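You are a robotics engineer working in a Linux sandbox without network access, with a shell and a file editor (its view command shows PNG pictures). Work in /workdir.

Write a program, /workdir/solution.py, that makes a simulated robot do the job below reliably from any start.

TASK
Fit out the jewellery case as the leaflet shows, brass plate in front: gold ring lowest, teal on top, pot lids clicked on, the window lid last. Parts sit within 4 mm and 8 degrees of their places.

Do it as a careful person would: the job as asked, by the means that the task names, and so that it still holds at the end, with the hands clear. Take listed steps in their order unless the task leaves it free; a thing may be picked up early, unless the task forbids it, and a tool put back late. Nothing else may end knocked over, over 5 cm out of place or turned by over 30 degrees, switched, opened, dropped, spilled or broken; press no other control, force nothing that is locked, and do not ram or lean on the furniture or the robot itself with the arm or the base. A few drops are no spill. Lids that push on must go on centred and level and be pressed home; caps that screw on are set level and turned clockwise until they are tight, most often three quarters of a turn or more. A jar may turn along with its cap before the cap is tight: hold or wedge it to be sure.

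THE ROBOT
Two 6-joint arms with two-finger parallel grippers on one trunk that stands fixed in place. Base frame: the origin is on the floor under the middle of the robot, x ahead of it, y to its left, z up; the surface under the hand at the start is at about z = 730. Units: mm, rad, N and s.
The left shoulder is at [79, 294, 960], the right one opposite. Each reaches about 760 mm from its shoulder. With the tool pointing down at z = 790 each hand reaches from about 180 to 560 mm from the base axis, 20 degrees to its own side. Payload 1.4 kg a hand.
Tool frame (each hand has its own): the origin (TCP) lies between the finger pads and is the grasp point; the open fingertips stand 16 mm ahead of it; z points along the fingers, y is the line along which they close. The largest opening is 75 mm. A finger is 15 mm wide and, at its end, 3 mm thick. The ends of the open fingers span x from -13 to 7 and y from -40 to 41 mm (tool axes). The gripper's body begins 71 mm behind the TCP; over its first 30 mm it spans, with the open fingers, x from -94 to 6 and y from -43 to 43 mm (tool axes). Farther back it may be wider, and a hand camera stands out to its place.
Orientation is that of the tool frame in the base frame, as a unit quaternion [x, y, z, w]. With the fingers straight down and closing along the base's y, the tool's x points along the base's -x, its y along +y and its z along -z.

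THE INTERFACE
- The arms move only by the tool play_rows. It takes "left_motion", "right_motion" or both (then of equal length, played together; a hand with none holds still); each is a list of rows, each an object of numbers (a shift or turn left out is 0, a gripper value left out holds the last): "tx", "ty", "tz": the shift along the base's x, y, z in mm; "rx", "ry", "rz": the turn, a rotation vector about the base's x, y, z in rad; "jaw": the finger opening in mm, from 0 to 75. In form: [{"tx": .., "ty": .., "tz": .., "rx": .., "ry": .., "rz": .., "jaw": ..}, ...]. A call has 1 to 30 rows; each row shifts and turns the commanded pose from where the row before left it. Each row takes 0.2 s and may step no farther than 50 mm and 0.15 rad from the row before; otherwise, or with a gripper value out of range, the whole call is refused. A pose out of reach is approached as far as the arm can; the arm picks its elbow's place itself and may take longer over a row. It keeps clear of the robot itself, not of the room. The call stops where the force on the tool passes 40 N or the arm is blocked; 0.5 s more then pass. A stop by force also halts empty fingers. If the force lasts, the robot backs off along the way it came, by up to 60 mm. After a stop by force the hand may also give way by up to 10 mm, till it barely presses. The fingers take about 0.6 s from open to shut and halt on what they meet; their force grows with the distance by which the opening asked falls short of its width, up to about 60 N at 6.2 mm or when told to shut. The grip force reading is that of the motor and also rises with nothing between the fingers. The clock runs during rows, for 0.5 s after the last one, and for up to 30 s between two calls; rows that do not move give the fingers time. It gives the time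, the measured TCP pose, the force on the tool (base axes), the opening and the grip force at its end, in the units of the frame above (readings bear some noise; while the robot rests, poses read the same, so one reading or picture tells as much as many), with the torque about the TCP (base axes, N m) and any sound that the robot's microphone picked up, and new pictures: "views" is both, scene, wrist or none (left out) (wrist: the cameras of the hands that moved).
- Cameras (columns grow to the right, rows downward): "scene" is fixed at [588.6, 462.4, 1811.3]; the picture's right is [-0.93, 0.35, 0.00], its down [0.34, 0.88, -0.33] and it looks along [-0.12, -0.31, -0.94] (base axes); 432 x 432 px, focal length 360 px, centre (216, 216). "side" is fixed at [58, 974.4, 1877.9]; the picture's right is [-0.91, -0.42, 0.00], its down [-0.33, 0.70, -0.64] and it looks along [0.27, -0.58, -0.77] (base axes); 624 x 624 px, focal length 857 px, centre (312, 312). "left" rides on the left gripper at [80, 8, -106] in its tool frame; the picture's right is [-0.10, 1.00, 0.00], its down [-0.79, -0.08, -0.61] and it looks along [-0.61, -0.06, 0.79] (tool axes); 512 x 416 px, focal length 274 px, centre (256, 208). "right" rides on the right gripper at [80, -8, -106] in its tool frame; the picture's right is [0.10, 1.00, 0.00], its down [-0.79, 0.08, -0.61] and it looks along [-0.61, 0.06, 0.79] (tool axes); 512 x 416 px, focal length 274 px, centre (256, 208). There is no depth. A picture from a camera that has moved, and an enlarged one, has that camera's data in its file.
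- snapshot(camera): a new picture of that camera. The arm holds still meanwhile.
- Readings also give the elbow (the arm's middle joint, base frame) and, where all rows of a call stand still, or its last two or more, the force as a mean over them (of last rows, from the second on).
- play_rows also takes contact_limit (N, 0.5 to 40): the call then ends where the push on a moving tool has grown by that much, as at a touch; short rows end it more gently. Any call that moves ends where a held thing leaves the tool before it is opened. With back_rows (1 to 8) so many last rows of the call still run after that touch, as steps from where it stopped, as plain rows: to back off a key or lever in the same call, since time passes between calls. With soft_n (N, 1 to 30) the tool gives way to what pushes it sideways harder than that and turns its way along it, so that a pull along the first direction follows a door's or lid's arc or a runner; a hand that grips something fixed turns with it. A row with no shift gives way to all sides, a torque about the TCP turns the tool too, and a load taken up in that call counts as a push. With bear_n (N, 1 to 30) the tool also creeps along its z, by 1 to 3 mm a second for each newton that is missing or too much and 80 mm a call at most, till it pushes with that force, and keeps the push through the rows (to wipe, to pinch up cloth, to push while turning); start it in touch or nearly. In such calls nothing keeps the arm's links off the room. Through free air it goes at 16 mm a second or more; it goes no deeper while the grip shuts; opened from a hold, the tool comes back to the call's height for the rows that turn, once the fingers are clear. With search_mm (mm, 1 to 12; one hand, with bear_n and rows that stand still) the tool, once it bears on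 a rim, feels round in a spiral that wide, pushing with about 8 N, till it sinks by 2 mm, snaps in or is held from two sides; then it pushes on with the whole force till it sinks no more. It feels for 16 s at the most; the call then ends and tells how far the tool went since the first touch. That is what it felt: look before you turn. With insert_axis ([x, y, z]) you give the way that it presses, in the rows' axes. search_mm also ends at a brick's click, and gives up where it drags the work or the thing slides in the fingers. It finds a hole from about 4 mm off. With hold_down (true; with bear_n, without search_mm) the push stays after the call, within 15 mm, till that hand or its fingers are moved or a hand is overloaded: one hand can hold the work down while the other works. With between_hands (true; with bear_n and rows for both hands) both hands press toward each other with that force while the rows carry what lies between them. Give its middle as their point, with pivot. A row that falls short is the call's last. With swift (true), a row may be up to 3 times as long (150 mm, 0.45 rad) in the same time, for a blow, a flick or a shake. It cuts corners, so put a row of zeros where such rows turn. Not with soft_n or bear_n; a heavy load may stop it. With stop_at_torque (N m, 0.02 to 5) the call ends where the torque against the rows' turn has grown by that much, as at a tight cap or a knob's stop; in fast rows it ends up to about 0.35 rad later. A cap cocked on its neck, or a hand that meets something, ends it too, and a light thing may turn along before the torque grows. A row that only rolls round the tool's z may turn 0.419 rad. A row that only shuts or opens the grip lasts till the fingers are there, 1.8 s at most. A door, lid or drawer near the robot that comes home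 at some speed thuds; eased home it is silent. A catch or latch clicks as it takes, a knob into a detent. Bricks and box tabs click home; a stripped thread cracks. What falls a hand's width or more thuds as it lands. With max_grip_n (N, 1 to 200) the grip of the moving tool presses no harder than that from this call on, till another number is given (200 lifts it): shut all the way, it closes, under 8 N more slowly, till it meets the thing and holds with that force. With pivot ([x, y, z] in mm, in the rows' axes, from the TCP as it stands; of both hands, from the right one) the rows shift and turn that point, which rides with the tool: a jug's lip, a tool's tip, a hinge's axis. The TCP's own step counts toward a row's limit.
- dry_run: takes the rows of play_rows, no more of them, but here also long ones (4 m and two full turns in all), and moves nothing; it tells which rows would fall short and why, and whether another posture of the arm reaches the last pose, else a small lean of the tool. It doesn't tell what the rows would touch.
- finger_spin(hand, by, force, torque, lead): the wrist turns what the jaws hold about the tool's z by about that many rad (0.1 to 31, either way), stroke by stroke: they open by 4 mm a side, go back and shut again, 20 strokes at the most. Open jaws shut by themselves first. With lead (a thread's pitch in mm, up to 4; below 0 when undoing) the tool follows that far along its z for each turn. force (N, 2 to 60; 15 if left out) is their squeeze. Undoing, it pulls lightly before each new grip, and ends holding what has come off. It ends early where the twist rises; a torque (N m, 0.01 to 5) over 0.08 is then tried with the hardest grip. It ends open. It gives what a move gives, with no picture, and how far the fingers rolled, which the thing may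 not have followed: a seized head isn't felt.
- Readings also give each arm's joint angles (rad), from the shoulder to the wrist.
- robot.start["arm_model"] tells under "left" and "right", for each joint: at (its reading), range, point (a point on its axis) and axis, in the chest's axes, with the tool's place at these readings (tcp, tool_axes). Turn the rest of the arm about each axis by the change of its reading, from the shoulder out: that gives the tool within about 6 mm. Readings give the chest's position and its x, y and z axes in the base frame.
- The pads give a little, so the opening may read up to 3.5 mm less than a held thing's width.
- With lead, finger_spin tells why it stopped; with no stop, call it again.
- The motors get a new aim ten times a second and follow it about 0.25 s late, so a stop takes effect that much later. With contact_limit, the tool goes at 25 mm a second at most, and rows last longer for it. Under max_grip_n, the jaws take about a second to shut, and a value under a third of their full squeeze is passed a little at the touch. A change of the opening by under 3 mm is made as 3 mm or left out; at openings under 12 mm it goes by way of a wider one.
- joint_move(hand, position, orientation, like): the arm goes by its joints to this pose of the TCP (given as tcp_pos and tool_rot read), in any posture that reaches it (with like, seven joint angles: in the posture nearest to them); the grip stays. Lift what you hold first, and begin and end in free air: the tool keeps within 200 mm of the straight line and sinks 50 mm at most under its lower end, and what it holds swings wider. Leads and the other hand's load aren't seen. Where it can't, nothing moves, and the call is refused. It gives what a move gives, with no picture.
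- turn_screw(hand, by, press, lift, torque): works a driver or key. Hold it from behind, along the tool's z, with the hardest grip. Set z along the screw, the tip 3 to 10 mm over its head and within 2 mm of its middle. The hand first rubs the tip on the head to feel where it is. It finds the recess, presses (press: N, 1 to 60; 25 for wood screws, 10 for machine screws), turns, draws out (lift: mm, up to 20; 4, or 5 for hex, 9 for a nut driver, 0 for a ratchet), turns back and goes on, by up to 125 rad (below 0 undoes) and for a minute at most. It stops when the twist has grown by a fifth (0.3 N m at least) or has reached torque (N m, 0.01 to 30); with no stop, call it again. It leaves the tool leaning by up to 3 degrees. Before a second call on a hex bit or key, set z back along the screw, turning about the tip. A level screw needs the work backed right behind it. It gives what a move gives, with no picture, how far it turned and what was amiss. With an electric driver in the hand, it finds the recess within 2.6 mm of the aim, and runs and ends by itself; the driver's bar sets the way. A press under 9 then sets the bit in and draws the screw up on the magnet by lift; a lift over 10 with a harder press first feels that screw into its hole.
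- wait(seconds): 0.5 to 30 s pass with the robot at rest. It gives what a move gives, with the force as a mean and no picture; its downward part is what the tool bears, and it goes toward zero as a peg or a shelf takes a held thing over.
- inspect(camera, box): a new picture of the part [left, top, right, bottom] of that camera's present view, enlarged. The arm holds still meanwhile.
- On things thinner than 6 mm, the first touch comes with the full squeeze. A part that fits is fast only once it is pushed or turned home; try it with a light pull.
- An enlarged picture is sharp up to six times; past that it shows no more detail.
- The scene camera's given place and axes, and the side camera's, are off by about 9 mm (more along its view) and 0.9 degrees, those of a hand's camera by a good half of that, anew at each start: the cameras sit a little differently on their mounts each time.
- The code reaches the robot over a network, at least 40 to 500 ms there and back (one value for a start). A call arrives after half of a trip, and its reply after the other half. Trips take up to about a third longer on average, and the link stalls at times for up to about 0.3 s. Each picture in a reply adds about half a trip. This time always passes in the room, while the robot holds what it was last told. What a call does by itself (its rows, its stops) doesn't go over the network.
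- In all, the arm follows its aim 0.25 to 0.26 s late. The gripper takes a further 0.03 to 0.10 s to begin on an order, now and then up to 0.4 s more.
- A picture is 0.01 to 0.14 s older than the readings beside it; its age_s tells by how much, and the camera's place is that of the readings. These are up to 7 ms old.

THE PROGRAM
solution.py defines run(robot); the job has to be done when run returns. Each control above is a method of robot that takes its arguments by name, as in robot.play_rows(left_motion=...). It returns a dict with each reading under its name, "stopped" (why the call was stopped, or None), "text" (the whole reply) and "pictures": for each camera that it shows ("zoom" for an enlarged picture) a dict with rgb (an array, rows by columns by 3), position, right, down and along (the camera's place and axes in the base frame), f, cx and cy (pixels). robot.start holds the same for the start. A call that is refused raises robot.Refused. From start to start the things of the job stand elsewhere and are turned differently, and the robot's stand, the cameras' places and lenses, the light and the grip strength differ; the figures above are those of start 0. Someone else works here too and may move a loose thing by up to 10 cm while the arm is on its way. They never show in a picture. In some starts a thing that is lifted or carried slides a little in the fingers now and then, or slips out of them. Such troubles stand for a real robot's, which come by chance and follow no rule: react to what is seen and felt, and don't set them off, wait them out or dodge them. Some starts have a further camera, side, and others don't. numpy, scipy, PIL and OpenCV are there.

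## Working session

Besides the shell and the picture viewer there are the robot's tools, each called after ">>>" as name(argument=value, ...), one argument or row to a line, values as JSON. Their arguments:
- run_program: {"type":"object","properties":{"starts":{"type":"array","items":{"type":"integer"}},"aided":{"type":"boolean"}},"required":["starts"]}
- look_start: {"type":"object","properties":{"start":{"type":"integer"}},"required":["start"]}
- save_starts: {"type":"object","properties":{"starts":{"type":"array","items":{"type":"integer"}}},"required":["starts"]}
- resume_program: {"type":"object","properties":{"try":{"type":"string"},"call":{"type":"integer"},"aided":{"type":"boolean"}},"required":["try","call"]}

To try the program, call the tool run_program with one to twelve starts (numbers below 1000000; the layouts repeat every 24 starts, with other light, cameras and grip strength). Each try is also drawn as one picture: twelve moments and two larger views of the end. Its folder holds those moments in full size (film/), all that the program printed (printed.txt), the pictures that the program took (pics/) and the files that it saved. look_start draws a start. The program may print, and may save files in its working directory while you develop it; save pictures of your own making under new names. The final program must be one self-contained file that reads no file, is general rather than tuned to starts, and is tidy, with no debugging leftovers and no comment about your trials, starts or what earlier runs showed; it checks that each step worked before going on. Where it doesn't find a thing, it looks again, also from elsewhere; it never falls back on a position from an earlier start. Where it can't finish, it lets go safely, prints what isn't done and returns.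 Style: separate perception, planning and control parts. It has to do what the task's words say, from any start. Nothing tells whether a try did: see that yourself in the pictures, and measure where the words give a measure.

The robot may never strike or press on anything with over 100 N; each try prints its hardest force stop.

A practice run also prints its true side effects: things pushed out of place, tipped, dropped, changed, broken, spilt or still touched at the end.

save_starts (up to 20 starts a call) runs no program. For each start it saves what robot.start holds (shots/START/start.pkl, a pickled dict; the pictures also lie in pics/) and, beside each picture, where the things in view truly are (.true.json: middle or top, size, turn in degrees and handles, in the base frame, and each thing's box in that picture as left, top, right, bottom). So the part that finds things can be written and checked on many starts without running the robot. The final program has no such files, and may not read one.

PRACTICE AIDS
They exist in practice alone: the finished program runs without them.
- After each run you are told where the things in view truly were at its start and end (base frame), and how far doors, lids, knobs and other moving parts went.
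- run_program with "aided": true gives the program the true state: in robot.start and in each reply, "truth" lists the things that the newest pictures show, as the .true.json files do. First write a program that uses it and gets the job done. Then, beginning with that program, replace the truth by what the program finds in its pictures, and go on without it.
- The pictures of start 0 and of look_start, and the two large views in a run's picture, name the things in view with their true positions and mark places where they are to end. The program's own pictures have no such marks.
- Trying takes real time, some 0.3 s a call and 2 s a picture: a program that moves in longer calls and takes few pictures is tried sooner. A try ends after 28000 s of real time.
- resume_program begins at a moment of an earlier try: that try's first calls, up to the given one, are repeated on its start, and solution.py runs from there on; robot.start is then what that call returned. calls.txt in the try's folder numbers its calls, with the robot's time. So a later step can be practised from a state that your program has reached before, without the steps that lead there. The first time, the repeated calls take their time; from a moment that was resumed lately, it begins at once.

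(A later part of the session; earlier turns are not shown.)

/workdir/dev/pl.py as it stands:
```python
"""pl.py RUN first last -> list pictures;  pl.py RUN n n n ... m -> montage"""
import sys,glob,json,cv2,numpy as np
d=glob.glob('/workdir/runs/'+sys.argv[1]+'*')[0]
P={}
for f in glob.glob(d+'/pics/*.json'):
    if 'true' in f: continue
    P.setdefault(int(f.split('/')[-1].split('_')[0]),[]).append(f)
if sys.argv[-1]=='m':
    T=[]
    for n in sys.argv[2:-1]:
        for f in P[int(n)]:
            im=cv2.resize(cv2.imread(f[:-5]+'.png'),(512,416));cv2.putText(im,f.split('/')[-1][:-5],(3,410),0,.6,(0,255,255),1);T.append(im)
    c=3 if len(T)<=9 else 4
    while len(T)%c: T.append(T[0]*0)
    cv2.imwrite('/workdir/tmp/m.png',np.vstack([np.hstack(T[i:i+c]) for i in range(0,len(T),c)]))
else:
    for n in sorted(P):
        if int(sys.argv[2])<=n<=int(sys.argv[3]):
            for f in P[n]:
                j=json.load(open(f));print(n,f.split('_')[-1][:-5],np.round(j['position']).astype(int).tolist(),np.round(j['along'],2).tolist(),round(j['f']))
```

>>> run_program(
  starts=[216,217,218,221,223,227,230,233,236,237],
  aided=false,
)

```text
start 216: the program ran to its end; ended at 1916 s after 1133 calls; force stops 0; side effects: none; picture: runs/047_start216/film.png
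truly, at the start (base frame, mm): walnut jewellery case middle [539.0, 170.0, 764.0], turned -89.0 degrees; long divider middle [425.0, 448.0, 758.0], turned -89.0 degrees; short divider middle [385.0, 447.0, 758.0], turned -89.0 degrees; short divider middle [345.0, 447.0, 758.0], turned -89.0 degrees; pink ring roll middle [424.0, -281.0, 754.0], turned 137.0 degrees; pink ring roll middle [612.0, -25.0, 754.0], turned 148.0 degrees; pink ring roll middle [592.0, -152.0, 754.0], turned -84.0 degrees; blue watch pillow middle [335.0, -99.0, 754.0], turned -171.0 degrees; black ring post middle [336.0, 305.0, 758.0], turned -35.0 degrees; gold band ring middle [388.0, 141.0, 740.0], turned 149.0 degrees; silver band ring middle [381.0, 67.0, 740.0], turned -89.0 degrees; teal band ring middle [392.0, 197.0, 740.0], turned 89.0 degrees; white earring pot middle [499.0, -106.0, 752.0], turned -89.0 degrees; red earring pot middle [513.0, -181.0, 752.0], turned 179.0 degrees; green earring pot middle [498.0, -21.0, 752.0], turned -89.0 degrees; window lid middle [560.0, 450.0, 755.0], turned -89.0 degrees
truly, at the end (base frame, mm): walnut jewellery case middle [539.0, 169.0, 764.0], turned -89.0 degrees; long divider middle [540.0, 169.0, 759.0], turned -89.0 degrees; short divider middle [540.0, 131.0, 759.0], turned -179.0 degrees; short divider middle [539.0, 207.0, 759.0], turned -179.0 degrees; pink ring roll middle [577.0, 270.0, 760.0], turned 93.0 degrees; pink ring roll middle [577.0, 246.0, 760.0], turned 90.0 degrees; pink ring roll middle [578.0, 223.0, 760.0], turned -86.0 degrees; blue watch pillow middle [580.0, 94.0, 760.0], turned 91.0 degrees; black ring post middle [579.0, 170.0, 764.0], turned -61.0 degrees; gold band ring middle [577.0, 171.0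, 754.0], turned 165.0 degrees; silver band ring middle [578.0, 171.0, 763.0], turned -74.0 degrees; teal band ring middle [579.0, 171.0, 772.0], turned 58.0 degrees; white earring pot middle [499.0, 244.0, 758.0], turned -17.0 degrees; red earring pot middle [501.0, 169.0, 758.0], turned -105.0 degrees; green earring pot middle [502.0, 92.0, 758.0], turned -59.0 degrees; window lid middle [540.0, 170.0, 805.0], turned -89.0 degrees

start 217: the program ran to its end; ended at 2030 s after 1189 calls; force stops 0; side effects: none; picture: runs/047_start217/film.png
truly, at the start (base frame, mm): walnut jewellery case middle [544.0, 30.0, 764.0], turned -90.0 degrees; long divider middle [435.0, 310.0, 758.0], turned -90.0 degrees; short divider middle [395.0, 310.0, 758.0], turned -90.0 degrees; short divider middle [355.0, 310.0, 758.0], turned -90.0 degrees; pink ring roll middle [609.0, -271.0, 754.0], turned 162.0 degrees; pink ring roll middle [609.0, -130.0, 754.0], turned -107.0 degrees; pink ring roll middle [693.0, -338.0, 751.0], turned 89.0 degrees; blue watch pillow middle [535.0, -424.0, 754.0], turned -108.0 degrees; black ring post middle [332.0, 129.0, 758.0], turned -153.0 degrees; gold band ring middle [372.0, 10.0, 740.0], turned -92.0 degrees; silver band ring middle [374.0, -87.0, 740.0], turned 35.0 degrees; teal band ring middle [388.0, 59.0, 740.0], turned 100.0 degrees; white earring pot middle [500.0, -245.0, 752.0], turned -90.0 degrees; red earring pot middle [500.0, -330.0, 752.0], turned -90.0 degrees; green earring pot middle [500.0, -160.0, 752.0], turned -90.0 degrees; window lid middle [570.0, 310.0, 755.0], turned -90.0 degrees
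truly, at the end (base frame, mm): walnut jewellery case middle [544.0, 30.0, 764.0], turned -90.0 degrees; long divider middle [545.0, 30.0, 759.0], turned 90.0 degrees; short divider middle [545.0, -9.0, 759.0], turned -180.0 degrees; short divider middle [545.0, 67.0, 759.0], turned 180.0 degrees; pink ring roll middle [584.0, 129.0, 760.0], turned -88.0 degrees; pink ring roll middle [584.0, 82.0, 760.0], turned -87.0 degrees; pink ring roll middle [583.0, 107.0, 760.0], turned 90.0 degrees; blue watch pillow middle [586.0, -45.0, 760.0], turned 90.0 degrees; black ring post middle [584.0, 30.0, 764.0], turned 176.0 degrees; gold band ring middle [583.0, 32.0, 754.0], turned -76.0 degrees; silver band ring middle [583.0, 32.0, 763.0], turned 44.0 degrees; teal band ring middle [584.0, 31.0, 772.0], turned 99.0 degrees; white earring pot middle [506.0, 105.0, 758.0], turned -60.0 degrees; red earring pot middle [506.0, 29.0, 758.0], turned -38.0 degrees; green earring pot middle [506.0, -46.0, 758.0], turned -85.0 degrees; window lid middle [546.0, 30.0, 805.0], turned -90.0 degrees

start 218: the program ran to its end; ended at 2184 s after 1291 calls; force stops 0; side effects: none; picture: runs/047_start218/film.png
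truly, at the start (base frame, mm): walnut jewellery case middle [545.0, 220.0, 764.0], turned -90.0 degrees; long divider middle [436.0, 500.0, 758.0], turned -90.0 degrees; short divider middle [396.0, 500.0, 758.0], turned -90.0 degrees; short divider middle [356.0, 500.0, 758.0], turned -90.0 degrees; pink ring roll middle [333.0, -4.0, 754.0], turned -100.0 degrees; pink ring roll middle [568.0, -24.0, 754.0], turned 33.0 degrees; pink ring roll middle [316.0, -108.0, 753.0], turned 49.0 degrees; blue watch pillow middle [656.0, -55.0, 754.0], turned 56.0 degrees; black ring post middle [337.0, 347.0, 758.0], turned 86.0 degrees; gold band ring middle [386.0, 180.0, 740.0], turned -90.0 degrees; silver band ring middle [386.0, 120.0, 740.0], turned -90.0 degrees; teal band ring middle [386.0, 240.0, 740.0], turned -90.0 degrees; white earring pot middle [501.0, -55.0, 752.0], turned -90.0 degrees; red earring pot middle [501.0, -140.0, 752.0], turned -90.0 degrees; green earring pot middle [482.0, 27.0, 752.0], turned 84.0 degrees; window lid middle [571.0, 500.0, 755.0], turned -90.0 degrees
truly, at the end (base frame, mm): walnut jewellery case middle [543.0, 219.0, 764.0], turned -89.0 degrees; long divider middle [544.0, 219.0, 759.0], turned -89.0 degrees; short divider middle [544.0, 181.0, 759.0], turned -179.0 degrees; short divider middle [543.0, 257.0, 759.0], turned -179.0 degrees; pink ring roll middle [582.0, 276.0, 760.0], turned -89.0 degrees; pink ring roll middle [582.0, 297.0, 760.0], turned 91.0 degrees; pink ring roll middle [582.0, 318.0, 760.0], turned 91.0 degrees; blue watch pillow middle [583.0, 144.0, 760.0], turned -90.0 degrees; black ring post middle [582.0, 220.0, 764.0], turned -39.0 degrees; gold band ring middle [581.0, 220.0, 754.0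], turned -59.0 degrees; silver band ring middle [582.0, 220.0, 763.0], turned -76.0 degrees; teal band ring middle [584.0, 219.0, 772.0], turned -88.0 degrees; white earring pot middle [503.0, 295.0, 758.0], turned -6.0 degrees; red earring pot middle [504.0, 218.0, 758.0], turned -40.0 degrees; green earring pot middle [506.0, 142.0, 758.0], turned 114.0 degrees; window lid middle [544.0, 218.0, 805.0], turned -90.0 degrees
Trying again: the red pot has come down on the wall of its seat.
Trying again: the red pot does not go in.

start 221: the program ran to its end; ended at 2211 s after 1275 calls; force stops 0; side effects: none; picture: runs/047_start221/film.png
truly, at the start (base frame, mm): walnut jewellery case middle [594.0, 130.0, 764.0], turned -90.0 degrees; long divider middle [485.0, 410.0, 758.0], turned -90.0 degrees; short divider middle [445.0, 410.0, 758.0], turned -90.0 degrees; short divider middle [405.0, 410.0, 758.0], turned -90.0 degrees; pink ring roll middle [763.0, -172.0, 748.0], turned -175.0 degrees; pink ring roll middle [436.0, -313.0, 754.0], turned -80.0 degrees; pink ring roll middle [670.0, -205.0, 754.0], turned -8.0 degrees; blue watch pillow middle [704.0, -330.0, 753.0], turned 124.0 degrees; black ring post middle [376.0, 159.0, 758.0], turned -2.0 degrees; gold band ring middle [435.0, 90.0, 740.0], turned -90.0 degrees; silver band ring middle [435.0, 30.0, 740.0], turned -90.0 degrees; teal band ring middle [452.0, 169.0, 740.0], turned -122.0 degrees; white earring pot middle [550.0, -145.0, 752.0], turned -90.0 degrees; red earring pot middle [552.0, -211.0, 752.0], turned -71.0 degrees; green earring pot middle [558.0, -73.0, 752.0], turned -162.0 degrees; window lid middle [620.0, 410.0, 755.0], turned -90.0 degrees
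truly, at the end (base frame, mm): walnut jewellery case middle [594.0, 130.0, 764.0], turned -90.0 degrees; long divider middle [595.0, 129.0, 759.0], turned 90.0 degrees; short divider middle [595.0, 92.0, 759.0], turned 180.0 degrees; short divider middle [595.0, 167.0, 759.0], turned 180.0 degrees; pink ring roll middle [635.0, 208.0, 760.0], turned -88.0 degrees; pink ring roll middle [635.0, 229.0, 760.0], turned -88.0 degrees; pink ring roll middle [636.0, 182.0, 760.0], turned 93.0 degrees; blue watch pillow middle [633.0, 53.0, 760.0], turned 90.0 degrees; black ring post middle [634.0, 130.0, 764.0], turned -8.0 degrees; gold band ring middle [633.0, 129.0, 754.0], turned -71.0 degrees; silver band ring middle [634.0, 129.0, 763.0], turned -61.0 degrees; teal band ring middle [635.0, 130.0, 772.0], turned -121.0 degrees; white earring pot middle [556.0, 205.0, 758.0], turned -8.0 degrees; red earring pot middle [556.0, 130.0, 758.0], turned -68.0 degrees; green earring pot middle [556.0, 53.0, 758.0], turned -154.0 degrees; window lid middle [594.0, 129.0, 805.0], turned -90.0 degrees
Trying again: the fingers did not close on the pillow.
Trying again: the fingers did not close on the pillow.
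Trying again: the fingers did not close on the pillow.
Trying again: the fingers did not close on the pillow.
Trying again: the fingers did not close on the pillow.
Trying again: the fingers did not close on the pillow.
Trying again: the fingers did not close on the pillow.

start 223: the program ran to its end; ended at 1996 s after 1089 calls; force stops 0; side effects: none; picture: runs/047_start223/film.png
truly, at the start (base frame, mm): walnut jewellery case middle [438.0, 168.0, 764.0], turned -91.0 degrees; long divider middle [334.0, 449.0, 758.0], turned -91.0 degrees; short divider middle [294.0, 450.0, 758.0], turned -91.0 degrees; short divider middle [254.0, 451.0, 758.0], turned -91.0 degrees; pink ring roll middle [479.0, -115.0, 754.0], turned 179.0 degrees; pink ring roll middle [518.0, -94.0, 754.0], turned -4.0 degrees; pink ring roll middle [311.0, -278.0, 754.0], turned 86.0 degrees; blue watch pillow middle [539.0, -258.0, 754.0], turned -15.0 degrees; black ring post middle [238.0, 267.0, 758.0], turned -155.0 degrees; gold band ring middle [260.0, 138.0, 740.0], turned 4.0 degrees; silver band ring middle [277.0, 70.0, 740.0], turned -91.0 degrees; teal band ring middle [279.0, 190.0, 740.0], turned -91.0 degrees; white earring pot middle [390.0, -107.0, 752.0], turned -91.0 degrees; red earring pot middle [379.0, -176.0, 752.0], turned 55.0 degrees; green earring pot middle [382.0, -1.0, 752.0], turned -119.0 degrees; window lid middle [469.0, 447.0, 755.0], turned -91.0 degrees
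truly, at the end (base frame, mm): walnut jewellery case middle [438.0, 168.0, 764.0], turned -91.0 degrees; long divider middle [439.0, 167.0, 759.0], turned 89.0 degrees; short divider middle [438.0, 130.0, 759.0], turned 179.0 degrees; short divider middle [440.0, 205.0, 759.0], turned 179.0 degrees; pink ring roll middle [481.0, 220.0, 760.0], turned -87.0 degrees; pink ring roll middle [479.0, 243.0, 760.0], turned -90.0 degrees; pink ring roll middle [480.0, 264.0, 760.0], turned 91.0 degrees; blue watch pillow middle [475.0, 91.0, 760.0], turned 87.0 degrees; black ring post middle [479.0, 168.0, 764.0], turned -110.0 degrees; gold band ring middle [478.0, 169.0, 754.0], turned -26.0 degrees; silver band ring middle [477.0, 168.0, 763.0], turned -30.0 degrees; teal band ring middle [478.0, 167.0, 772.0], turned 0.0 degrees; white earring pot middle [401.0, 244.0, 758.0], turned 1.0 degrees; red earring pot middle [400.0, 168.0, 758.0], turned 115.0 degrees; green earring pot middle [398.0, 91.0, 758.0], turned -69.0 degrees; window lid middle [439.0, 167.0, 805.0], turned -91.0 degrees

start 227: the program ran to its end; ended at 2102 s after 1195 calls; force stops 0; side effects: none; picture: runs/047_start227/film.png
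truly, at the start (base frame, mm): walnut jewellery case middle [435.0, 227.0, 764.0], turned -90.0 degrees; long divider middle [326.0, 507.0, 758.0], turned -90.0 degrees; short divider middle [286.0, 507.0, 758.0], turned -90.0 degrees; short divider middle [246.0, 507.0, 758.0], turned -90.0 degrees; pink ring roll middle [475.0, 6.0, 754.0], turned 13.0 degrees; pink ring roll middle [300.0, -202.0, 754.0], turned -121.0 degrees; pink ring roll middle [535.0, -86.0, 754.0], turned -82.0 degrees; blue watch pillow middle [574.0, -154.0, 752.0], turned -99.0 degrees; black ring post middle [282.0, 335.0, 758.0], turned 108.0 degrees; gold band ring middle [276.0, 187.0, 740.0], turned -90.0 degrees; silver band ring middle [277.0, 127.0, 740.0], turned -90.0 degrees; teal band ring middle [276.0, 247.0, 740.0], turned -90.0 degrees; white earring pot middle [399.0, -31.0, 752.0], turned -122.0 degrees; red earring pot middle [380.0, -144.0, 752.0], turned -67.0 degrees; green earring pot middle [382.0, 49.0, 752.0], turned 116.0 degrees; window lid middle [461.0, 507.0, 755.0], turned -90.0 degrees
truly, at the end (base frame, mm): walnut jewellery case middle [436.0, 227.0, 764.0], turned -90.0 degrees; long divider middle [436.0, 226.0, 759.0], turned 90.0 degrees; short divider middle [436.0, 189.0, 759.0], turned -180.0 degrees; short divider middle [436.0, 264.0, 759.0], turned -180.0 degrees; pink ring roll middle [476.0, 280.0, 760.0], turned 93.0 degrees; pink ring roll middle [476.0, 324.0, 760.0], turned -87.0 degrees; pink ring roll middle [476.0, 302.0, 760.0], turned -87.0 degrees; blue watch pillow middle [477.0, 149.0, 760.0], turned -91.0 degrees; black ring post middle [475.0, 227.0, 764.0], turned 77.0 degrees; gold band ring middle [474.0, 227.0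, 754.0], turned -105.0 degrees; silver band ring middle [474.0, 226.0, 763.0], turned -30.0 degrees; teal band ring middle [474.0, 226.0, 772.0], turned -16.0 degrees; white earring pot middle [397.0, 303.0, 758.0], turned -77.0 degrees; red earring pot middle [396.0, 227.0, 758.0], turned -20.0 degrees; green earring pot middle [396.0, 150.0, 758.0], turned 143.0 degrees; window lid middle [461.0, 507.0, 755.0], turned -90.0 degrees
Trying again: the window lid has left the fingers.
Trying again: the fingers did not close on the window lid.
Trying again: the fingers did not close on the window lid.
Trying again: the fingers did not close on the window lid.
Trying again: the fingers did not close on the window lid.
Trying again: the fingers did not close on the window lid.
Trying again: the fingers did not close on the window lid.
Trying again: the fingers did not close on the window lid.
Trying again: the fingers did not close on the window lid.
Trying again: the fingers did not close on the window lid.
Trying again: the fingers did not close on the window lid.
Trying again: the fingers did not close on the window lid.
Stopped: the window lid could not be brought to its place (the fingers did not close on the window lid).
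Not done: window lid.

start 230: the program ran to its end; ended at 1804 s after 1047 calls; force stops 0; side effects: none; picture: runs/047_start230/film.png
truly, at the start (base frame, mm): walnut jewellery case middle [494.0, 130.0, 764.0], turned -90.0 degrees; long divider middle [385.0, 410.0, 758.0], turned -90.0 degrees; short divider middle [345.0, 410.0, 758.0], turned -90.0 degrees; short divider middle [305.0, 410.0, 758.0], turned -90.0 degrees; pink ring roll middle [671.0, -145.0, 748.0], turned 31.0 degrees; pink ring roll middle [549.0, -86.0, 754.0], turned 89.0 degrees; pink ring roll middle [309.0, -312.0, 754.0], turned -72.0 degrees; blue watch pillow middle [565.0, -307.0, 754.0], turned -178.0 degrees; black ring post middle [316.0, 278.0, 758.0], turned 104.0 degrees; gold band ring middle [335.0, 90.0, 740.0], turned -90.0 degrees; silver band ring middle [351.0, 23.0, 740.0], turned 161.0 degrees; teal band ring middle [335.0, 150.0, 740.0], turned -90.0 degrees; white earring pot middle [450.0, -145.0, 752.0], turned -90.0 degrees; red earring pot middle [450.0, -230.0, 752.0], turned -90.0 degrees; green earring pot middle [450.0, -60.0, 752.0], turned -90.0 degrees; window lid middle [520.0, 410.0, 755.0], turned -90.0 degrees
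truly, at the end (base frame, mm): walnut jewellery case middle [495.0, 130.0, 764.0], turned -90.0 degrees; long divider middle [496.0, 129.0, 759.0], turned 90.0 degrees; short divider middle [496.0, 92.0, 759.0], turned 180.0 degrees; short divider middle [496.0, 167.0, 759.0], turned 180.0 degrees; pink ring roll middle [535.0, 206.0, 760.0], turned 90.0 degrees; pink ring roll middle [537.0, 185.0, 760.0], turned 90.0 degrees; pink ring roll middle [535.0, 228.0, 760.0], turned -90.0 degrees; blue watch pillow middle [535.0, 52.0, 760.0], turned -91.0 degrees; black ring post middle [535.0, 130.0, 764.0], turned 136.0 degrees; gold band ring middle [533.0, 131.0, 754.0], turned -61.0 degrees; silver band ring middle [533.0, 130.0, 763.0], turned -168.0 degrees; teal band ring middle [534.0, 130.0, 772.0], turned -76.0 degrees; white earring pot middle [457.0, 206.0, 758.0], turned -17.0 degrees; red earring pot middle [457.0, 129.0, 758.0], turned -64.0 degrees; green earring pot middle [457.0, 54.0, 758.0], turned -40.0 degrees; window lid middle [495.0, 129.0, 805.0], turned -90.0 degrees

start 233: the program ran to its end; ended at 2317 s after 1207 calls; force stops 0; side effects: none; picture: runs/047_start233/film.png
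truly, at the start (base frame, mm): walnut jewellery case middle [594.0, 88.0, 764.0], turned -92.0 degrees; long divider middle [493.0, 371.0, 758.0], turned -92.0 degrees; short divider middle [453.0, 372.0, 758.0], turned -92.0 degrees; short divider middle [413.0, 374.0, 758.0], turned -92.0 degrees; pink ring roll middle [376.0, -235.0, 754.0], turned 0.0 degrees; pink ring roll middle [623.0, -172.0, 754.0], turned -1.0 degrees; pink ring roll middle [658.0, -331.0, 754.0], turned -102.0 degrees; blue watch pillow middle [723.0, -175.0, 752.0], turned -96.0 degrees; black ring post middle [381.0, 194.0, 758.0], turned 155.0 degrees; gold band ring middle [434.0, 53.0, 740.0], turned -92.0 degrees; silver band ring middle [432.0, -7.0, 740.0], turned -92.0 degrees; teal band ring middle [435.0, 113.0, 740.0], turned -92.0 degrees; white earring pot middle [559.0, -178.0, 752.0], turned -54.0 degrees; red earring pot middle [539.0, -270.0, 752.0], turned -92.0 degrees; green earring pot middle [544.0, -100.0, 752.0], turned -92.0 degrees; window lid middle [628.0, 367.0, 755.0], turned -92.0 degrees
truly, at the end (base frame, mm): walnut jewellery case middle [593.0, 88.0, 764.0], turned -92.0 degrees; long divider middle [594.0, 87.0, 759.0], turned -92.0 degrees; short divider middle [593.0, 50.0, 759.0], turned 178.0 degrees; short divider middle [595.0, 126.0, 759.0], turned 178.0 degrees; pink ring roll middle [636.0, 187.0, 760.0], turned 91.0 degrees; pink ring roll middle [634.0, 140.0, 760.0], turned 88.0 degrees; pink ring roll middle [635.0, 163.0, 760.0], turned -92.0 degrees; blue watch pillow middle [631.0, 13.0, 760.0], turned -91.0 degrees; black ring post middle [633.0, 87.0, 764.0], turned 139.0 degrees; gold band ring middle [632.0, 86.0, 754.0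], turned -45.0 degrees; silver band ring middle [633.0, 87.0, 763.0], turned -62.0 degrees; teal band ring middle [632.0, 88.0, 772.0], turned -76.0 degrees; white earring pot middle [557.0, 164.0, 758.0], turned 49.0 degrees; red earring pot middle [555.0, 89.0, 758.0], turned -94.0 degrees; green earring pot middle [553.0, 12.0, 758.0], turned -76.0 degrees; window lid middle [593.0, 88.0, 805.0], turned -92.0 degrees

start 236: the program ran to its end; ended at 614 s after 178 calls; force stops 0; side effects: none; picture: runs/047_start236/film.png
truly, at the start (base frame, mm): walnut jewellery case middle [544.0, 180.0, 764.0], turned -90.0 degrees; long divider middle [435.0, 460.0, 758.0], turned -90.0 degrees; short divider middle [395.0, 460.0, 758.0], turned -90.0 degrees; short divider middle [355.0, 460.0, 758.0], turned -90.0 degrees; pink ring roll middle [636.0, 11.0, 754.0], turned -65.0 degrees; pink ring roll middle [694.0, -156.0, 748.0], turned -16.0 degrees; pink ring roll middle [338.0, -43.0, 754.0], turned -135.0 degrees; blue watch pillow middle [497.0, -286.0, 752.0], turned 9.0 degrees; black ring post middle [328.0, 127.0, 758.0], turned 106.0 degrees; gold band ring middle [385.0, 140.0, 740.0], turned -90.0 degrees; silver band ring middle [385.0, 80.0, 740.0], turned -90.0 degrees; teal band ring middle [385.0, 200.0, 740.0], turned -90.0 degrees; white earring pot middle [517.0, -104.0, 752.0], turned 41.0 degrees; red earring pot middle [501.0, -195.0, 752.0], turned 90.0 degrees; green earring pot middle [500.0, -10.0, 752.0], turned -90.0 degrees; window lid middle [570.0, 460.0, 755.0], turned -90.0 degrees
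truly, at the end (base frame, mm): walnut jewellery case middle [574.0, 183.0, 764.0], turned -91.0 degrees; long divider middle [551.0, 183.0, 763.0], turned -91.0 degrees; short divider middle [395.0, 460.0, 758.0], turned -90.0 degrees; short divider middle [355.0, 460.0, 758.0], turned -90.0 degrees; pink ring roll middle [636.0, 11.0, 754.0], turned -65.0 degrees; pink ring roll middle [694.0, -156.0, 748.0], turned -16.0 degrees; pink ring roll middle [338.0, -43.0, 754.0], turned -135.0 degrees; blue watch pillow middle [497.0, -286.0, 752.0], turned 9.0 degrees; black ring post middle [328.0, 127.0, 758.0], turned 106.0 degrees; gold band ring middle [385.0, 140.0, 740.0], turned -90.0 degrees; silver band ring middle [385.0, 80.0, 740.0], turned -90.0 degrees; teal band ring middle [385.0, 200.0, 740.0], turned -90.0 degrees; white earring pot middle [517.0, -104.0, 752.0], turned 41.0 degrees; red earring pot middle [501.0, -195.0, 752.0], turned 90.0 degrees; green earring pot middle [500.0, -10.0, 752.0], turned -90.0 degrees; window lid middle [570.0, 460.0, 755.0], turned -90.0 degrees
Trying again: the case is not where it was.
Trying again: the case is not where it was.
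Trying again: the case is not where it was.
Trying again: the case is not where it was.
Trying again: the case is not where it was.
Trying again: the case is not where it was.
Trying again: the case is not where it was.
Trying again: the case is not where it was.
Trying again: the case is not where it was.
Trying again: the case is not where it was.
Trying again: the case is not where it was.
Trying again: the case is not where it was.
Stopped: the long divider could not be brought to its place (the case is not where it was).
Not done: long divider, short divider, short divider, ring post, ring roll, pillow, ring roll, ring roll, gold ring, silver ring, teal ring, green pot, red pot, white pot, green pot lid, red pot lid, white pot lid, window lid.

start 237: the program ran to its end; ended at 393 s after 76 calls; force stops 0; side effects: none; picture: runs/047_start237/film.png
truly, at the start (base frame, mm): walnut jewellery case middle [443.0, 108.0, 764.0], turned -90.0 degrees; long divider middle [335.0, 389.0, 758.0], turned -90.0 degrees; short divider middle [295.0, 389.0, 758.0], turned -90.0 degrees; short divider middle [255.0, 390.0, 758.0], turned -90.0 degrees; pink ring roll middle [408.0, -300.0, 754.0], turned -94.0 degrees; pink ring roll middle [595.0, -152.0, 751.0], turned 76.0 degrees; pink ring roll middle [497.0, -77.0, 754.0], turned 133.0 degrees; blue watch pillow middle [497.0, -326.0, 754.0], turned 85.0 degrees; black ring post middle [226.0, 139.0, 758.0], turned 96.0 degrees; gold band ring middle [283.0, 69.0, 740.0], turned -90.0 degrees; silver band ring middle [283.0, 9.0, 740.0], turned -90.0 degrees; teal band ring middle [284.0, 129.0, 740.0], turned -90.0 degrees; white earring pot middle [390.0, -159.0, 752.0], turned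 -170.0 degrees; red earring pot middle [397.0, -251.0, 752.0], turned -90.0 degrees; green earring pot middle [415.0, -77.0, 752.0], turned 104.0 degrees; window lid middle [470.0, 388.0, 755.0], turned -90.0 degrees
truly, at the end (base frame, mm): walnut jewellery case middle [443.0, 108.0, 764.0], turned -90.0 degrees; long divider middle [335.0, 389.0, 758.0], turned -90.0 degrees; short divider middle [295.0, 389.0, 758.0], turned -90.0 degrees; short divider middle [255.0, 390.0, 758.0], turned -90.0 degrees; pink ring roll middle [408.0, -300.0, 754.0], turned -94.0 degrees; pink ring roll middle [595.0, -152.0, 751.0], turned 76.0 degrees; pink ring roll middle [497.0, -77.0, 754.0], turned 133.0 degrees; blue watch pillow middle [497.0, -326.0, 754.0], turned 85.0 degrees; black ring post middle [226.0, 139.0, 758.0], turned 96.0 degrees; gold band ring middle [283.0, 69.0, 740.0], turned -90.0 degrees; silver band ring middle [283.0, 9.0, 740.0], turned -90.0 degrees; teal band ring middle [284.0, 129.0, 740.0], turned -90.0 degrees; white earring pot middle [390.0, -159.0, 752.0], turned -170.0 degrees; red earring pot middle [397.0, -251.0, 752.0], turned -90.0 degrees; green earring pot middle [415.0, -77.0, 752.0], turned 104.0 degrees; window lid middle [470.0, 388.0, 755.0], turned -90.0 degrees
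Stopped: the right camera did not see the case stay in one place.
Not done: long divider, short divider, short divider, pillow, ring post, ring roll, ring roll, ring roll, gold ring, silver ring, teal ring, green pot, red pot, white pot, green pot lid, red pot lid, white pot lid, window lid.
```

```bash
cd /workdir; python3 dev/pl.py 047_start227 0 5000 | tail -45 | head -22; echo; python3 dev/pl.py 047_start236 60 135; echo; python3 dev/pl.py 047_start237 0 200 | awk '{printf "%s %s %s%s%s; ", $1,$2,$3,$4,$5}'; echo; grep -n "^WINDOW_LID" -B6 -A6 src/12_things.py; grep -n "def find_case" -A28 src/40_survey.py; grep -n "def fit_case" -A14 src/40_survey.py; grep -n "def strain" -B8 -A8 src/22_calib.py
```

```text
1120 zoom [434, 430, 1003] [0.14, -0.85, -0.5] 387
1122 left [403, 146, 936] [0.25, 0.59, -0.77] 274
1125 left [403, 149, 951] [0.25, 0.58, -0.77] 274
1134 left [404, 203, 1072] [0.39, 0.49, -0.78] 274
1135 zoom [404, 203, 1072] [0.39, 0.49, -0.78] 363
1137 left [432, 387, 1034] [0.13, -0.74, -0.67] 274
1138 zoom [432, 387, 1034] [0.13, -0.74, -0.67] 384
1139 left [461, 298, 940] [-0.19, -0.55, -0.81] 274
1142 left [460, 299, 954] [-0.2, -0.55, -0.81] 274
1152 left [432, 338, 1062] [0.15, -0.58, -0.8] 274
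1153 zoom [432, 338, 1062] [0.15, -0.58, -0.8] 384
1156 left [380, 172, 1021] [0.32, 0.7, -0.63] 274
1157 zoom [380, 172, 1021] [0.32, 0.7, -0.63] 316
1158 left [337, 287, 893] [0.71, -0.48, -0.51] 274
1161 left [339, 287, 909] [0.72, -0.47, -0.51] 274
1170 left [432, 336, 1062] [0.12, -0.57, -0.81] 274
1171 zoom [432, 336, 1062] [0.12, -0.57, -0.81] 381
1173 left [381, 172, 1021] [0.32, 0.7, -0.63] 274
1174 zoom [381, 172, 1021] [0.32, 0.7, -0.63] 314
1175 left [321, 198, 892] [0.85, 0.17, -0.5] 274
1178 left [322, 199, 908] [0.85, 0.18, -0.49] 274
1188 left [432, 337, 1060] [0.12, -0.58, -0.81] 274

63 left [538, 110, 958] [0.05, 0.51, -0.86] 274
67 left [538, 109, 958] [0.05, 0.51, -0.86] 274
71 right [337, 49, 1014] [0.82, 0.38, -0.44] 274
75 left [539, 111, 959] [0.06, 0.51, -0.86] 274
79 left [539, 110, 959] [0.06, 0.51, -0.86] 274
84 right [338, 48, 1014] [0.81, 0.38, -0.44] 274
87 left [538, 110, 959] [0.06, 0.51, -0.86] 274
91 left [539, 109, 959] [0.06, 0.51, -0.86] 274
96 right [337, 48, 1014] [0.81, 0.38, -0.44] 274
99 left [540, 109, 959] [0.06, 0.51, -0.86] 274
103 left [540, 108, 959] [0.06, 0.51, -0.86] 274
108 right [338, 48, 1013] [0.82, 0.38, -0.43] 274
111 left [540, 110, 958] [0.06, 0.51, -0.86] 274
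115 left [540, 109, 958] [0.06, 0.51, -0.86] 274
119 right [338, 48, 1013] [0.81, 0.38, -0.44] 274
123 left [538, 108, 958] [0.06, 0.51, -0.86] 274
127 left [538, 107, 958] [0.06, 0.51, -0.86] 274
131 right [337, 48, 1014] [0.82, 0.38, -0.44] 274
135 left [539, 110, 959] [0.06, 0.52, -0.85] 274

0 left [207,435,1070]; 0 scene [-76,136,1802]; 0 side [840,-913,1596]; 0 right [222,-167,1115]; 2 left [287,136,1074]; 4 left [222,232,924]; 6 left [361,254,1106]; 8 left [508,274,921]; 9 left [440,136,993]; 11 left [321,425,951]; 12 left [111,34,948]; 14 left [279,322,1175]; 16 left [318,518,1097]; 17 left [220,126,1034]; 19 left [434,142,963]; 20 left [308,168,968]; 23 right [292,65,1009]; 25 right [384,-50,1008]; 27 right [259,-3,974]; 29 right [128,-54,930]; 31 right [242,75,1098]; 32 right [108,182,1017]; 35 right [109,181,1008]; 36 right [449,-201,967]; 38 right [587,-166,978]; 43 left [322,58,1070]; 44 left [306,156,1030]; 46 left [142,173,992]; 47 left [231,-18,946]; 50 left [351,184,1043]; 52 left [524,301,987]; 53 left [319,424,952]; 55 left [336,371,1180]; 56 left [284,329,1094]; 58 left [177,139,1101]; 59 left [298,524,1018]; 61 left [432,106,979]; 64 right [289,57,1012]; 65 right [379,-29,995]; 68 right [381,-28,1010]; 69 right [307,91,1051]; 70 right [92,62,940]; 72 right [312,-195,937]; 73 right [411,-7,1045]; 74 right [576,-174,977]; 78 left [316,54,1072]; 80 left [307,156,1031]; 81 left [140,174,994]; 82 left [232,-18,946]; 85 left [350,183,1043]; 86 left [524,302,986]; 87 left [318,424,954]; 89 left [336,370,1180]; 90 left [284,331,1094]; 91 left [177,138,1100]; 92 left [299,522,1017]; 94 left [432,107,979]; 96 right [288,59,1013]; 98 right [399,-13,992]; 100 right [385,-20,997]; 101 right [309,96,1055]; 102 right [106,94,965]; 104 right [335,-172,966]; 105 right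 [416,21,1061]; 106 right [590,-160,980]; 
174-POT_LID = Kind(Shape().tube(0, 22, 6, 14).tube(0, 18.2, 0, 6).circle(22, 13.9).circle(22, 6).circle(18.1, 0.4).circle(6.6, 14),
175-               24, pinches(44, [(0, 0, 7.8)]), [Gate(6, (0.7, 0.4, 9), 1.6)], (0.5, 0.5, 9),
176-               squeeze=55, watched=True, feet=rim_points(18.2), proud=4.9)
177-LIDDED = shift(27 * Z)
178-LIDDED_POT = Kind(Shape().tube(0, 22, 0, 41).circle(22, 40.9).circle(22, 0).circle(6.6, 41),
179-                  24, POT.grasps, POT.gates, POT.play, NESTING, feet=POT.feet)
180:WINDOW_LID = Kind(_window_lid(), 2, [grasp for yaw in np.arange(12) * np.pi / 12 for grasp in pinches(22.8, [(0, 0, 26)], yaw)],
181-                  [Gate(7, (0.75, 0.6, 0.0045), 1.8)], (0.6, 0.6, 0.004),
182-                  squeeze=55, watched=True, feet=grid([76, -76], [111, -111], [0]), weight=2.0)
183-
184-
185-class Part:
186-    """One part: where it belongs in the case, and where it was last seen."""
12:def find_case(view, guess, reach, swing, shape=CASE):
13-    """The fit of the case near a guess, in a picture whose camera may be some degrees off."""
14-    tile = min(reach, 60)
15-    poses = [shift([x, y, 0]) @ guess @ turn(Z * yaw)
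16-             for x, y in grid(*[span(reach, 2 * tile)] * 2) for yaw in span(swing, 0.05)]
17-    found = sweep([view], shape, poses, grid(span(tile, 3), span(tile, 3), [0]), 3, keep=6)
18-    prior = belief([40, 40, 25, 0.1, 0.1, 0.1])
19-    fits = [refine([view], shape, pose, prior, reaches=(12, 9, 6, 4, 3, 2.5)) for _, pose in found]
20-    return max(fits, key=lambda fit: fit.support * fit.count / (fit.count + 60))
21-
22-
23-
24-# Glare can wash a colour out, so it counts for little where a part is expected anyway.
25-GLARE = 0.3
26-
27-
28-def appraise(view, part, fit, others, doubt):
29-    """How surely a fitted pose is that of the part, from 0 to 1: by its edges, less a doubt if the colour is wrong."""
30-    core = apply(fit.pose, part.shape.core)
31-    seen = view.sees(core, others, border=1)
32-    if seen.sum() < 5:
33-        return 0.0
34-    colour = view.likeness(part.colour, core[seen]).mean()
35-    return fit.support * fit.count / (fit.count + 8) * (1 - doubt * max(0.0, 1 - colour / 0.7))
36-
37-
38-def locate(view, part, guess, reach, others, swing=0.0, doubt=1.0):
39-    """The best fit of a part that rests within so many mm and rad of a guess, and its score."""
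40-    scale, size = view.scale(guess[:3, 3]), part.kind.radius
123:def fit_case(views, scene, others=(), but=None, reach=12):
124-    """The fit of the case with its contents, within so many mm of where it was last seen."""
125-    shape, prior = scene.filled_case(but), belief([8, 8, 6, 0.015, 0.015, 0.03])
126-    poses = [scene.case @ turn(Z * yaw) for yaw in span(reach / 400, 0.03)]
127-    fits = settle(views[:1], shape, poses, grid(span(reach, 1.5), span(reach, 1.5), span(min(reach, 6), 3)), 1.5, prior, others, keep=2)
128-    best = max(fits, key=lambda fit: fit.support)
129-    return refine(views, shape, best.pose, prior, others, reaches=(3.5, 2.5)) if len(views) > 1 else best
130-
131-
132-def likely_rests(part, place):
133-    """The ways in which a part tends to come to rest at its place: poses, how sure their height and tilt are, and a start."""
134-    rests = [] if part.kind.snug else [([place], 0.7, 0.02, 0.12)]
135-    if part.kind is ROLL and not part.onto:
136-        side = np.sign(part.place[1, 3] - CELL_Y)
137-        rests.append(([place @ turn(X * side * 0.3, -10.5 * side * Y)], 1, 0.08, 0.05))
38-        out = []
39-        for sighting in self.case_sightings:
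40-            camera = self.kinematics.pose(self.links(sighting.motor, sighting.slack)) @ self.mount
41-            out.append(sighting.information @ difference(inverse(case) @ camera @ inverse(sighting.camera), np.eye(4)))
42-        for sighting in self.finger_sightings:
43-            out.append(sighting.information @ difference(self.mount @ inverse(sighting.camera), np.eye(4)))
44-        return np.array(out).reshape(-1, 6)
45-
46:    def strain(self, case):
47-        """How ill the sightings agree with one another and with what is likely of an arm."""
48-        return np.sum(self.misses(case) ** 2) / (len(self.case_sightings) + len(self.finger_sightings)) + np.mean(self.deviations ** 2) * 6
49-
50-
51-def sighting_of(hand, view, fit, sigmas):
52-    """The camera's pose in the frame of a fitted shape, weighted for the fit and for further noise."""
53-    axes = np.kron(np.eye(2), fit.pose[:3, :3])
54-    spread = np.linalg.inv(axes.T @ fit.information @ axes + belief([30] * 3 + [0.2] * 3)) + np.diag(np.square(sigmas))
```

View /workdir/runs/047_start236/film.png

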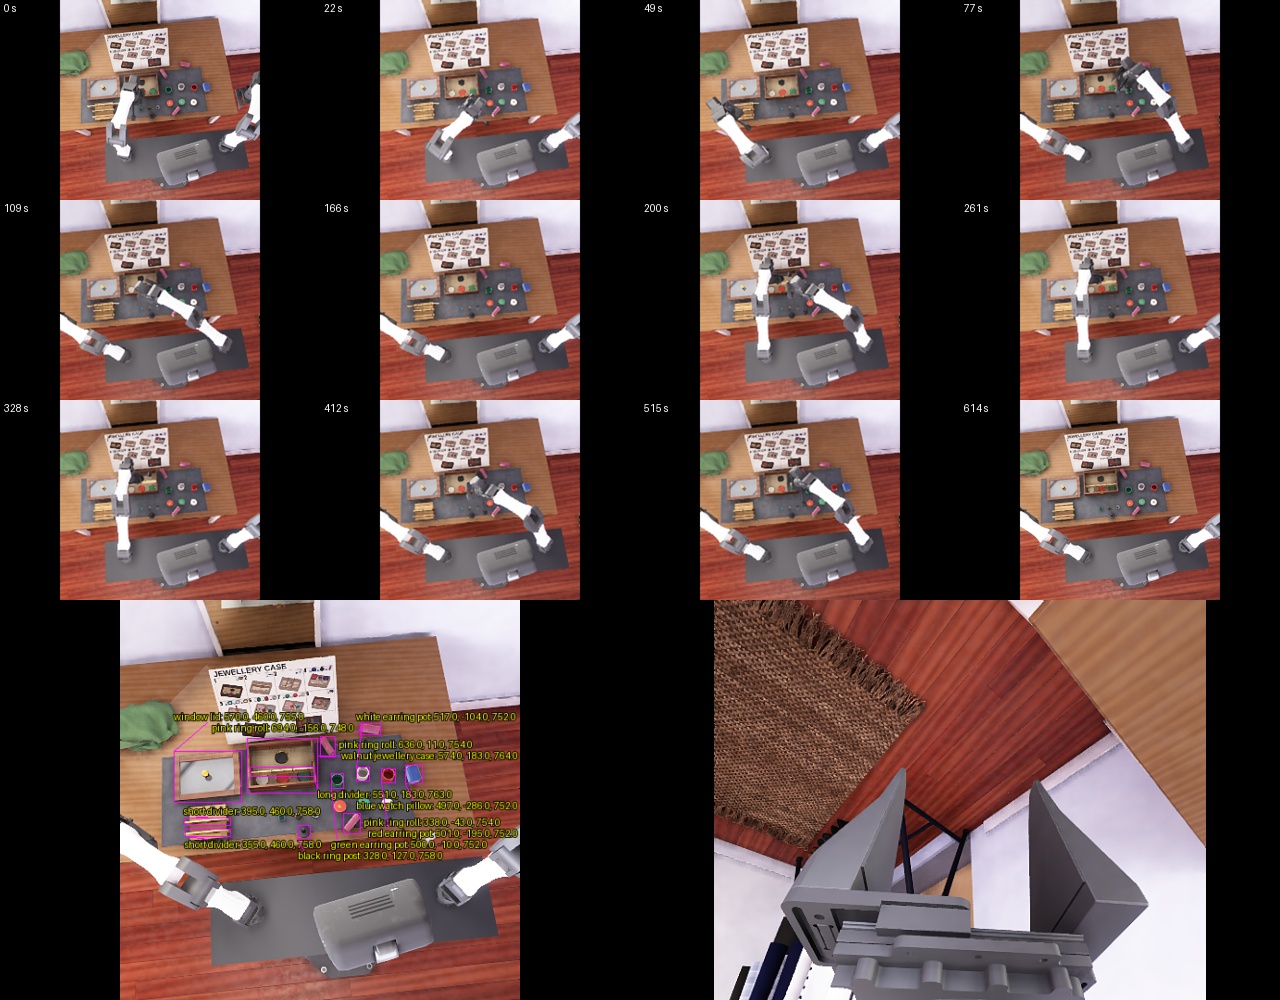

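```bash
cd /workdir && python3 dev/pl.py 047_start236 40 70; python3 dev/pl.py 047_start227 1196 5000 | tail -24; python3 dev/pl.py 047_start236 0 200 | awk '{print $1}' | tr '\n' ' '; python3 dev/pl.py 047_start236 59 63 67 71 75 79 m 2>/dev/null || python3 dev/pl.py 047_start236 63 67 71 75 79 84 m; cp tmp/m.png tmp/m236.png; python3 dev/pl.py 047_start237 23 25 27 29 31 32 35 36 38 64 70 74 m; cp tmp/m.png tmp/m237.png; L=$(python3 dev/pl.py 047_start227 0 5000 | tail -26 | head -9 | awk '{print $1}' | tr '\n' ' '); echo $L; sed -n '/^def _window_lid/,/^$/p' src/1*.py; cat src/22_calib.py | sed -n '1,37p;55,120p'
```

```text
40 right [334, -52, 1003] [0.34, 0.38, -0.86] 274
41 right [494, -353, 1007] [0.23, 0.72, -0.66] 274
43 right [444, -496, 1001] [0.3, 0.9, -0.33] 274
44 right [291, -308, 1002] [0.62, 0.32, -0.71] 274
48 left [433, 377, 942] [0.07, 0.5, -0.86] 274
49 left [427, 389, 941] [0.04, 0.52, -0.85] 274
53 left [427, 388, 909] [0.05, 0.52, -0.86] 274
63 left [538, 110, 958] [0.05, 0.51, -0.86] 274
67 left [538, 109, 958] [0.05, 0.51, -0.86] 274
1197 left [447, 250, 982] [-0.05, -0.22, -0.97] 274
1206 left [428, 286, 1079] [0.14, -0.4, -0.9] 274
1207 zoom [428, 286, 1079] [0.14, -0.4, -0.9] 381
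1209 left [408, 141, 1018] [0.32, 0.77, -0.55] 274
1210 zoom [408, 141, 1018] [0.32, 0.77, -0.55] 306
1211 left [435, 193, 962] [0.05, 0.25, -0.97] 274
1214 left [433, 192, 978] [0.05, 0.25, -0.97] 274
1224 left [405, 201, 1071] [0.39, 0.49, -0.78] 274
1225 zoom [405, 201, 1071] [0.39, 0.49, -0.78] 361
1227 left [434, 387, 1037] [0.13, -0.73, -0.67] 274
1228 zoom [434, 387, 1037] [0.13, -0.73, -0.67] 384
1229 left [423, 337, 900] [0.15, -0.85, -0.5] 274
1232 left [418, 340, 911] [0.14, -0.85, -0.51] 274
1243 left [432, 337, 1056] [0.11, -0.57, -0.81] 274
1244 zoom [432, 337, 1056] [0.12, -0.57, -0.81] 376
1246 left [384, 174, 1017] [0.32, 0.71, -0.63] 274
1247 zoom [384, 174, 1017] [0.32, 0.71, -0.63] 310
1248 left [370, 124, 894] [0.49, 0.73, -0.48] 274
1251 left [369, 124, 908] [0.48, 0.73, -0.48] 274
0 0 0 0 2 4 6 8 10 12 13 15 17 19 20 22 26 28 30 32 33 35 36 38 40 41 43 44 48 49 53 63 67 71 75 79 84 87 91 96 99 103 108 111 115 119 123 127 131 135 138 143 146 150 154 157 161 165 169 172 176 180 183 188 191 194 1175 1178 1188 1189 1191 1192 1194 1197 1206
def _window_lid():
    shape = Shape().rectangle(85, 120, 7).rectangle(85, 120, 15).rectangle(63.2, 98.2, 15)
    for sign in (1, -1):
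        shape.block((sign * 85, -120, 7), (sign * 63.2, 120, 15)).block((-85, sign * 120, 7), (85, sign * 98.2, 15))
        shape.block((sign * 76, -111, 0), (sign * 70, 111, 7)).block((-76, sign * 111, 0), (76, sign * 105, 7))
    return shape.tube(0, 11.4, 27.3, 38.6).circle(11.3, 38.7).circle(11.3, 27.3).tube(0, 5.7, 14, 27.3)


Sighting = namedtuple('Sighting', 'motor slack camera information')


class Calibration:
    """Where an arm's links and camera truly are, given what its motors read.

    Each joint has an offset, gives under the arm's weight, and has play; the camera sits a
    little off its place. All of these are fitted to sightings of the case and of the fingers.
    """

    MEAN = np.array([[0] * 6, [0, 1.5e-3, 1.5e-3, 4e-3, 4e-3, 0], [3.2e-3, 1.5e-3, 1e-3, 1e-3, 3e-3, 1.7e-3], [0] * 6])
    SPREAD = np.array([[0.02, 0.02, 0.02, 0.05, 0.05, 0.05], [1e-6, 1e-3, 1.5e-3, 8e-3, 8e-3, 1e-6], [1e-3] * 6,
                       [4, 4, 4, 0.006, 0.006, 0.006]])

    def __init__(self, kinematics, start, side):
        picture = start['pictures'][side]
        axes = Rotation.from_matrix(np.array([picture['right'], picture['down'], picture['along']]).T)
        self.kinematics = kinematics
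        self.nominal = inverse(kinematics.pose(kinematics.motor_angles(start, side))) @ frame(axes.as_matrix(), picture['position'])
        self.case_sightings, self.finger_sightings = [], []
        self.adopt(np.zeros(self.MEAN.size))

    def adopt(self, deviations):
        self.deviations = deviations
        self.offset, self.flex, self.play, seat = self.MEAN + self.SPREAD * deviations.reshape(self.MEAN.shape)
        self.mount = nudged(self.nominal, seat)

    def bias(self, q):
        return self.offset + self.flex * self.kinematics.weight_torques(q)

    def links(self, motor, slack):
        """The links' angles; slack tells, from -1 to 1, where in its play each motor stands."""
        return motor + self.bias(motor) - self.play * slack

    def misses(self, case):
        """How far each sighting is from what this calibration predicts, in standard deviations."""
    weight = np.linalg.cholesky(np.linalg.inv(spread)).T
    return Sighting(hand.motor, hand.slack, inverse(fit.pose) @ view.camera, weight)


def calibrate(calibrations, case):
    """Fit the arms' calibrations and the level case's pose to all sightings; gives that pose."""
    def unpack(x):
        for calibration, deviations in zip(calibrations, x[4:].reshape(len(calibrations), -1)):
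            calibration.adopt(deviations)
        return standing(*x[:3], x[3] / 100)

    def residuals(x):
        pose = unpack(x)
        misses = np.vstack([calibration.misses(pose) for calibration in calibrations])
        softened = misses / (1 + np.sum(misses ** 2, axis=1, keepdims=True) / 60) ** 0.25
        return np.r_[softened.ravel(), x[4:], (x[2] - MAT) / 2]

    guess = np.r_[case[:3, 3], 100 * yaw_of(case), np.ravel([calibration.deviations for calibration in calibrations])]
    return unpack(least_squares(residuals, guess, max_nfev=8, ftol=1e-4).x)


class Friction:
    """How far each motor's aim must lead it for the joint to move; learnt from every free move."""

    # Per joint: lead in the direction of travel, steady sag, and the growth of both with the load.
    MEAN = np.array([[5, 0, 0, 0], [25, -4, 2, -1], [17, 0, 0, 0], [21, -2, 0, 0], [16, 0, 0, 0], [15, 0, 0, 0]]) / 1e3
    SPREAD = np.array([[2, 1.5, 0.1, 0.1], [5, 6, 1.2, 1.2], [4, 5, 0.1, 0.1], [4, 3, 5, 5], [4, 2, 0.1, 0.1], [3, 2, 0.1, 0.1]]) / 1e3
    NOISE = np.array([2, 4, 5, 4, 2, 2.5]) / 1e3
    USUAL_LOAD = np.array([0, 10, 5.3, 0.3, 0, 0])

    def __init__(self, kinematics):
        self.kinematics = kinematics
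        self.terms = self.MEAN.copy()
        self.spread = np.array([np.diag(row ** 2) for row in self.SPREAD])

    def _features(self, q, direction):
        load = self.kinematics.weight_torques(q) - self.USUAL_LOAD
        return np.c_[direction, np.ones(6), direction * load, load]

    def lead(self, q, direction):
        return np.sum(self.terms * self._features(q, direction), axis=1)

    def learn(self, q, direction, excess):
        """Take in by how much the leads of the moving joints were larger than expected."""
        for joint, features in enumerate(self._features(q, direction)):
            if direction[joint]:
                gain = self.spread[joint] @ features
                variance = features @ gain + self.NOISE[joint] ** 2
                surprise = np.clip(excess[joint], *(2 * np.sqrt(variance) * np.array([-1, 1])))
                self.terms[joint] += gain * surprise / variance
                self.spread[joint] += np.diag(self.SPREAD[joint] ** 2) / 300 - np.outer(gain, gain) / variance
```

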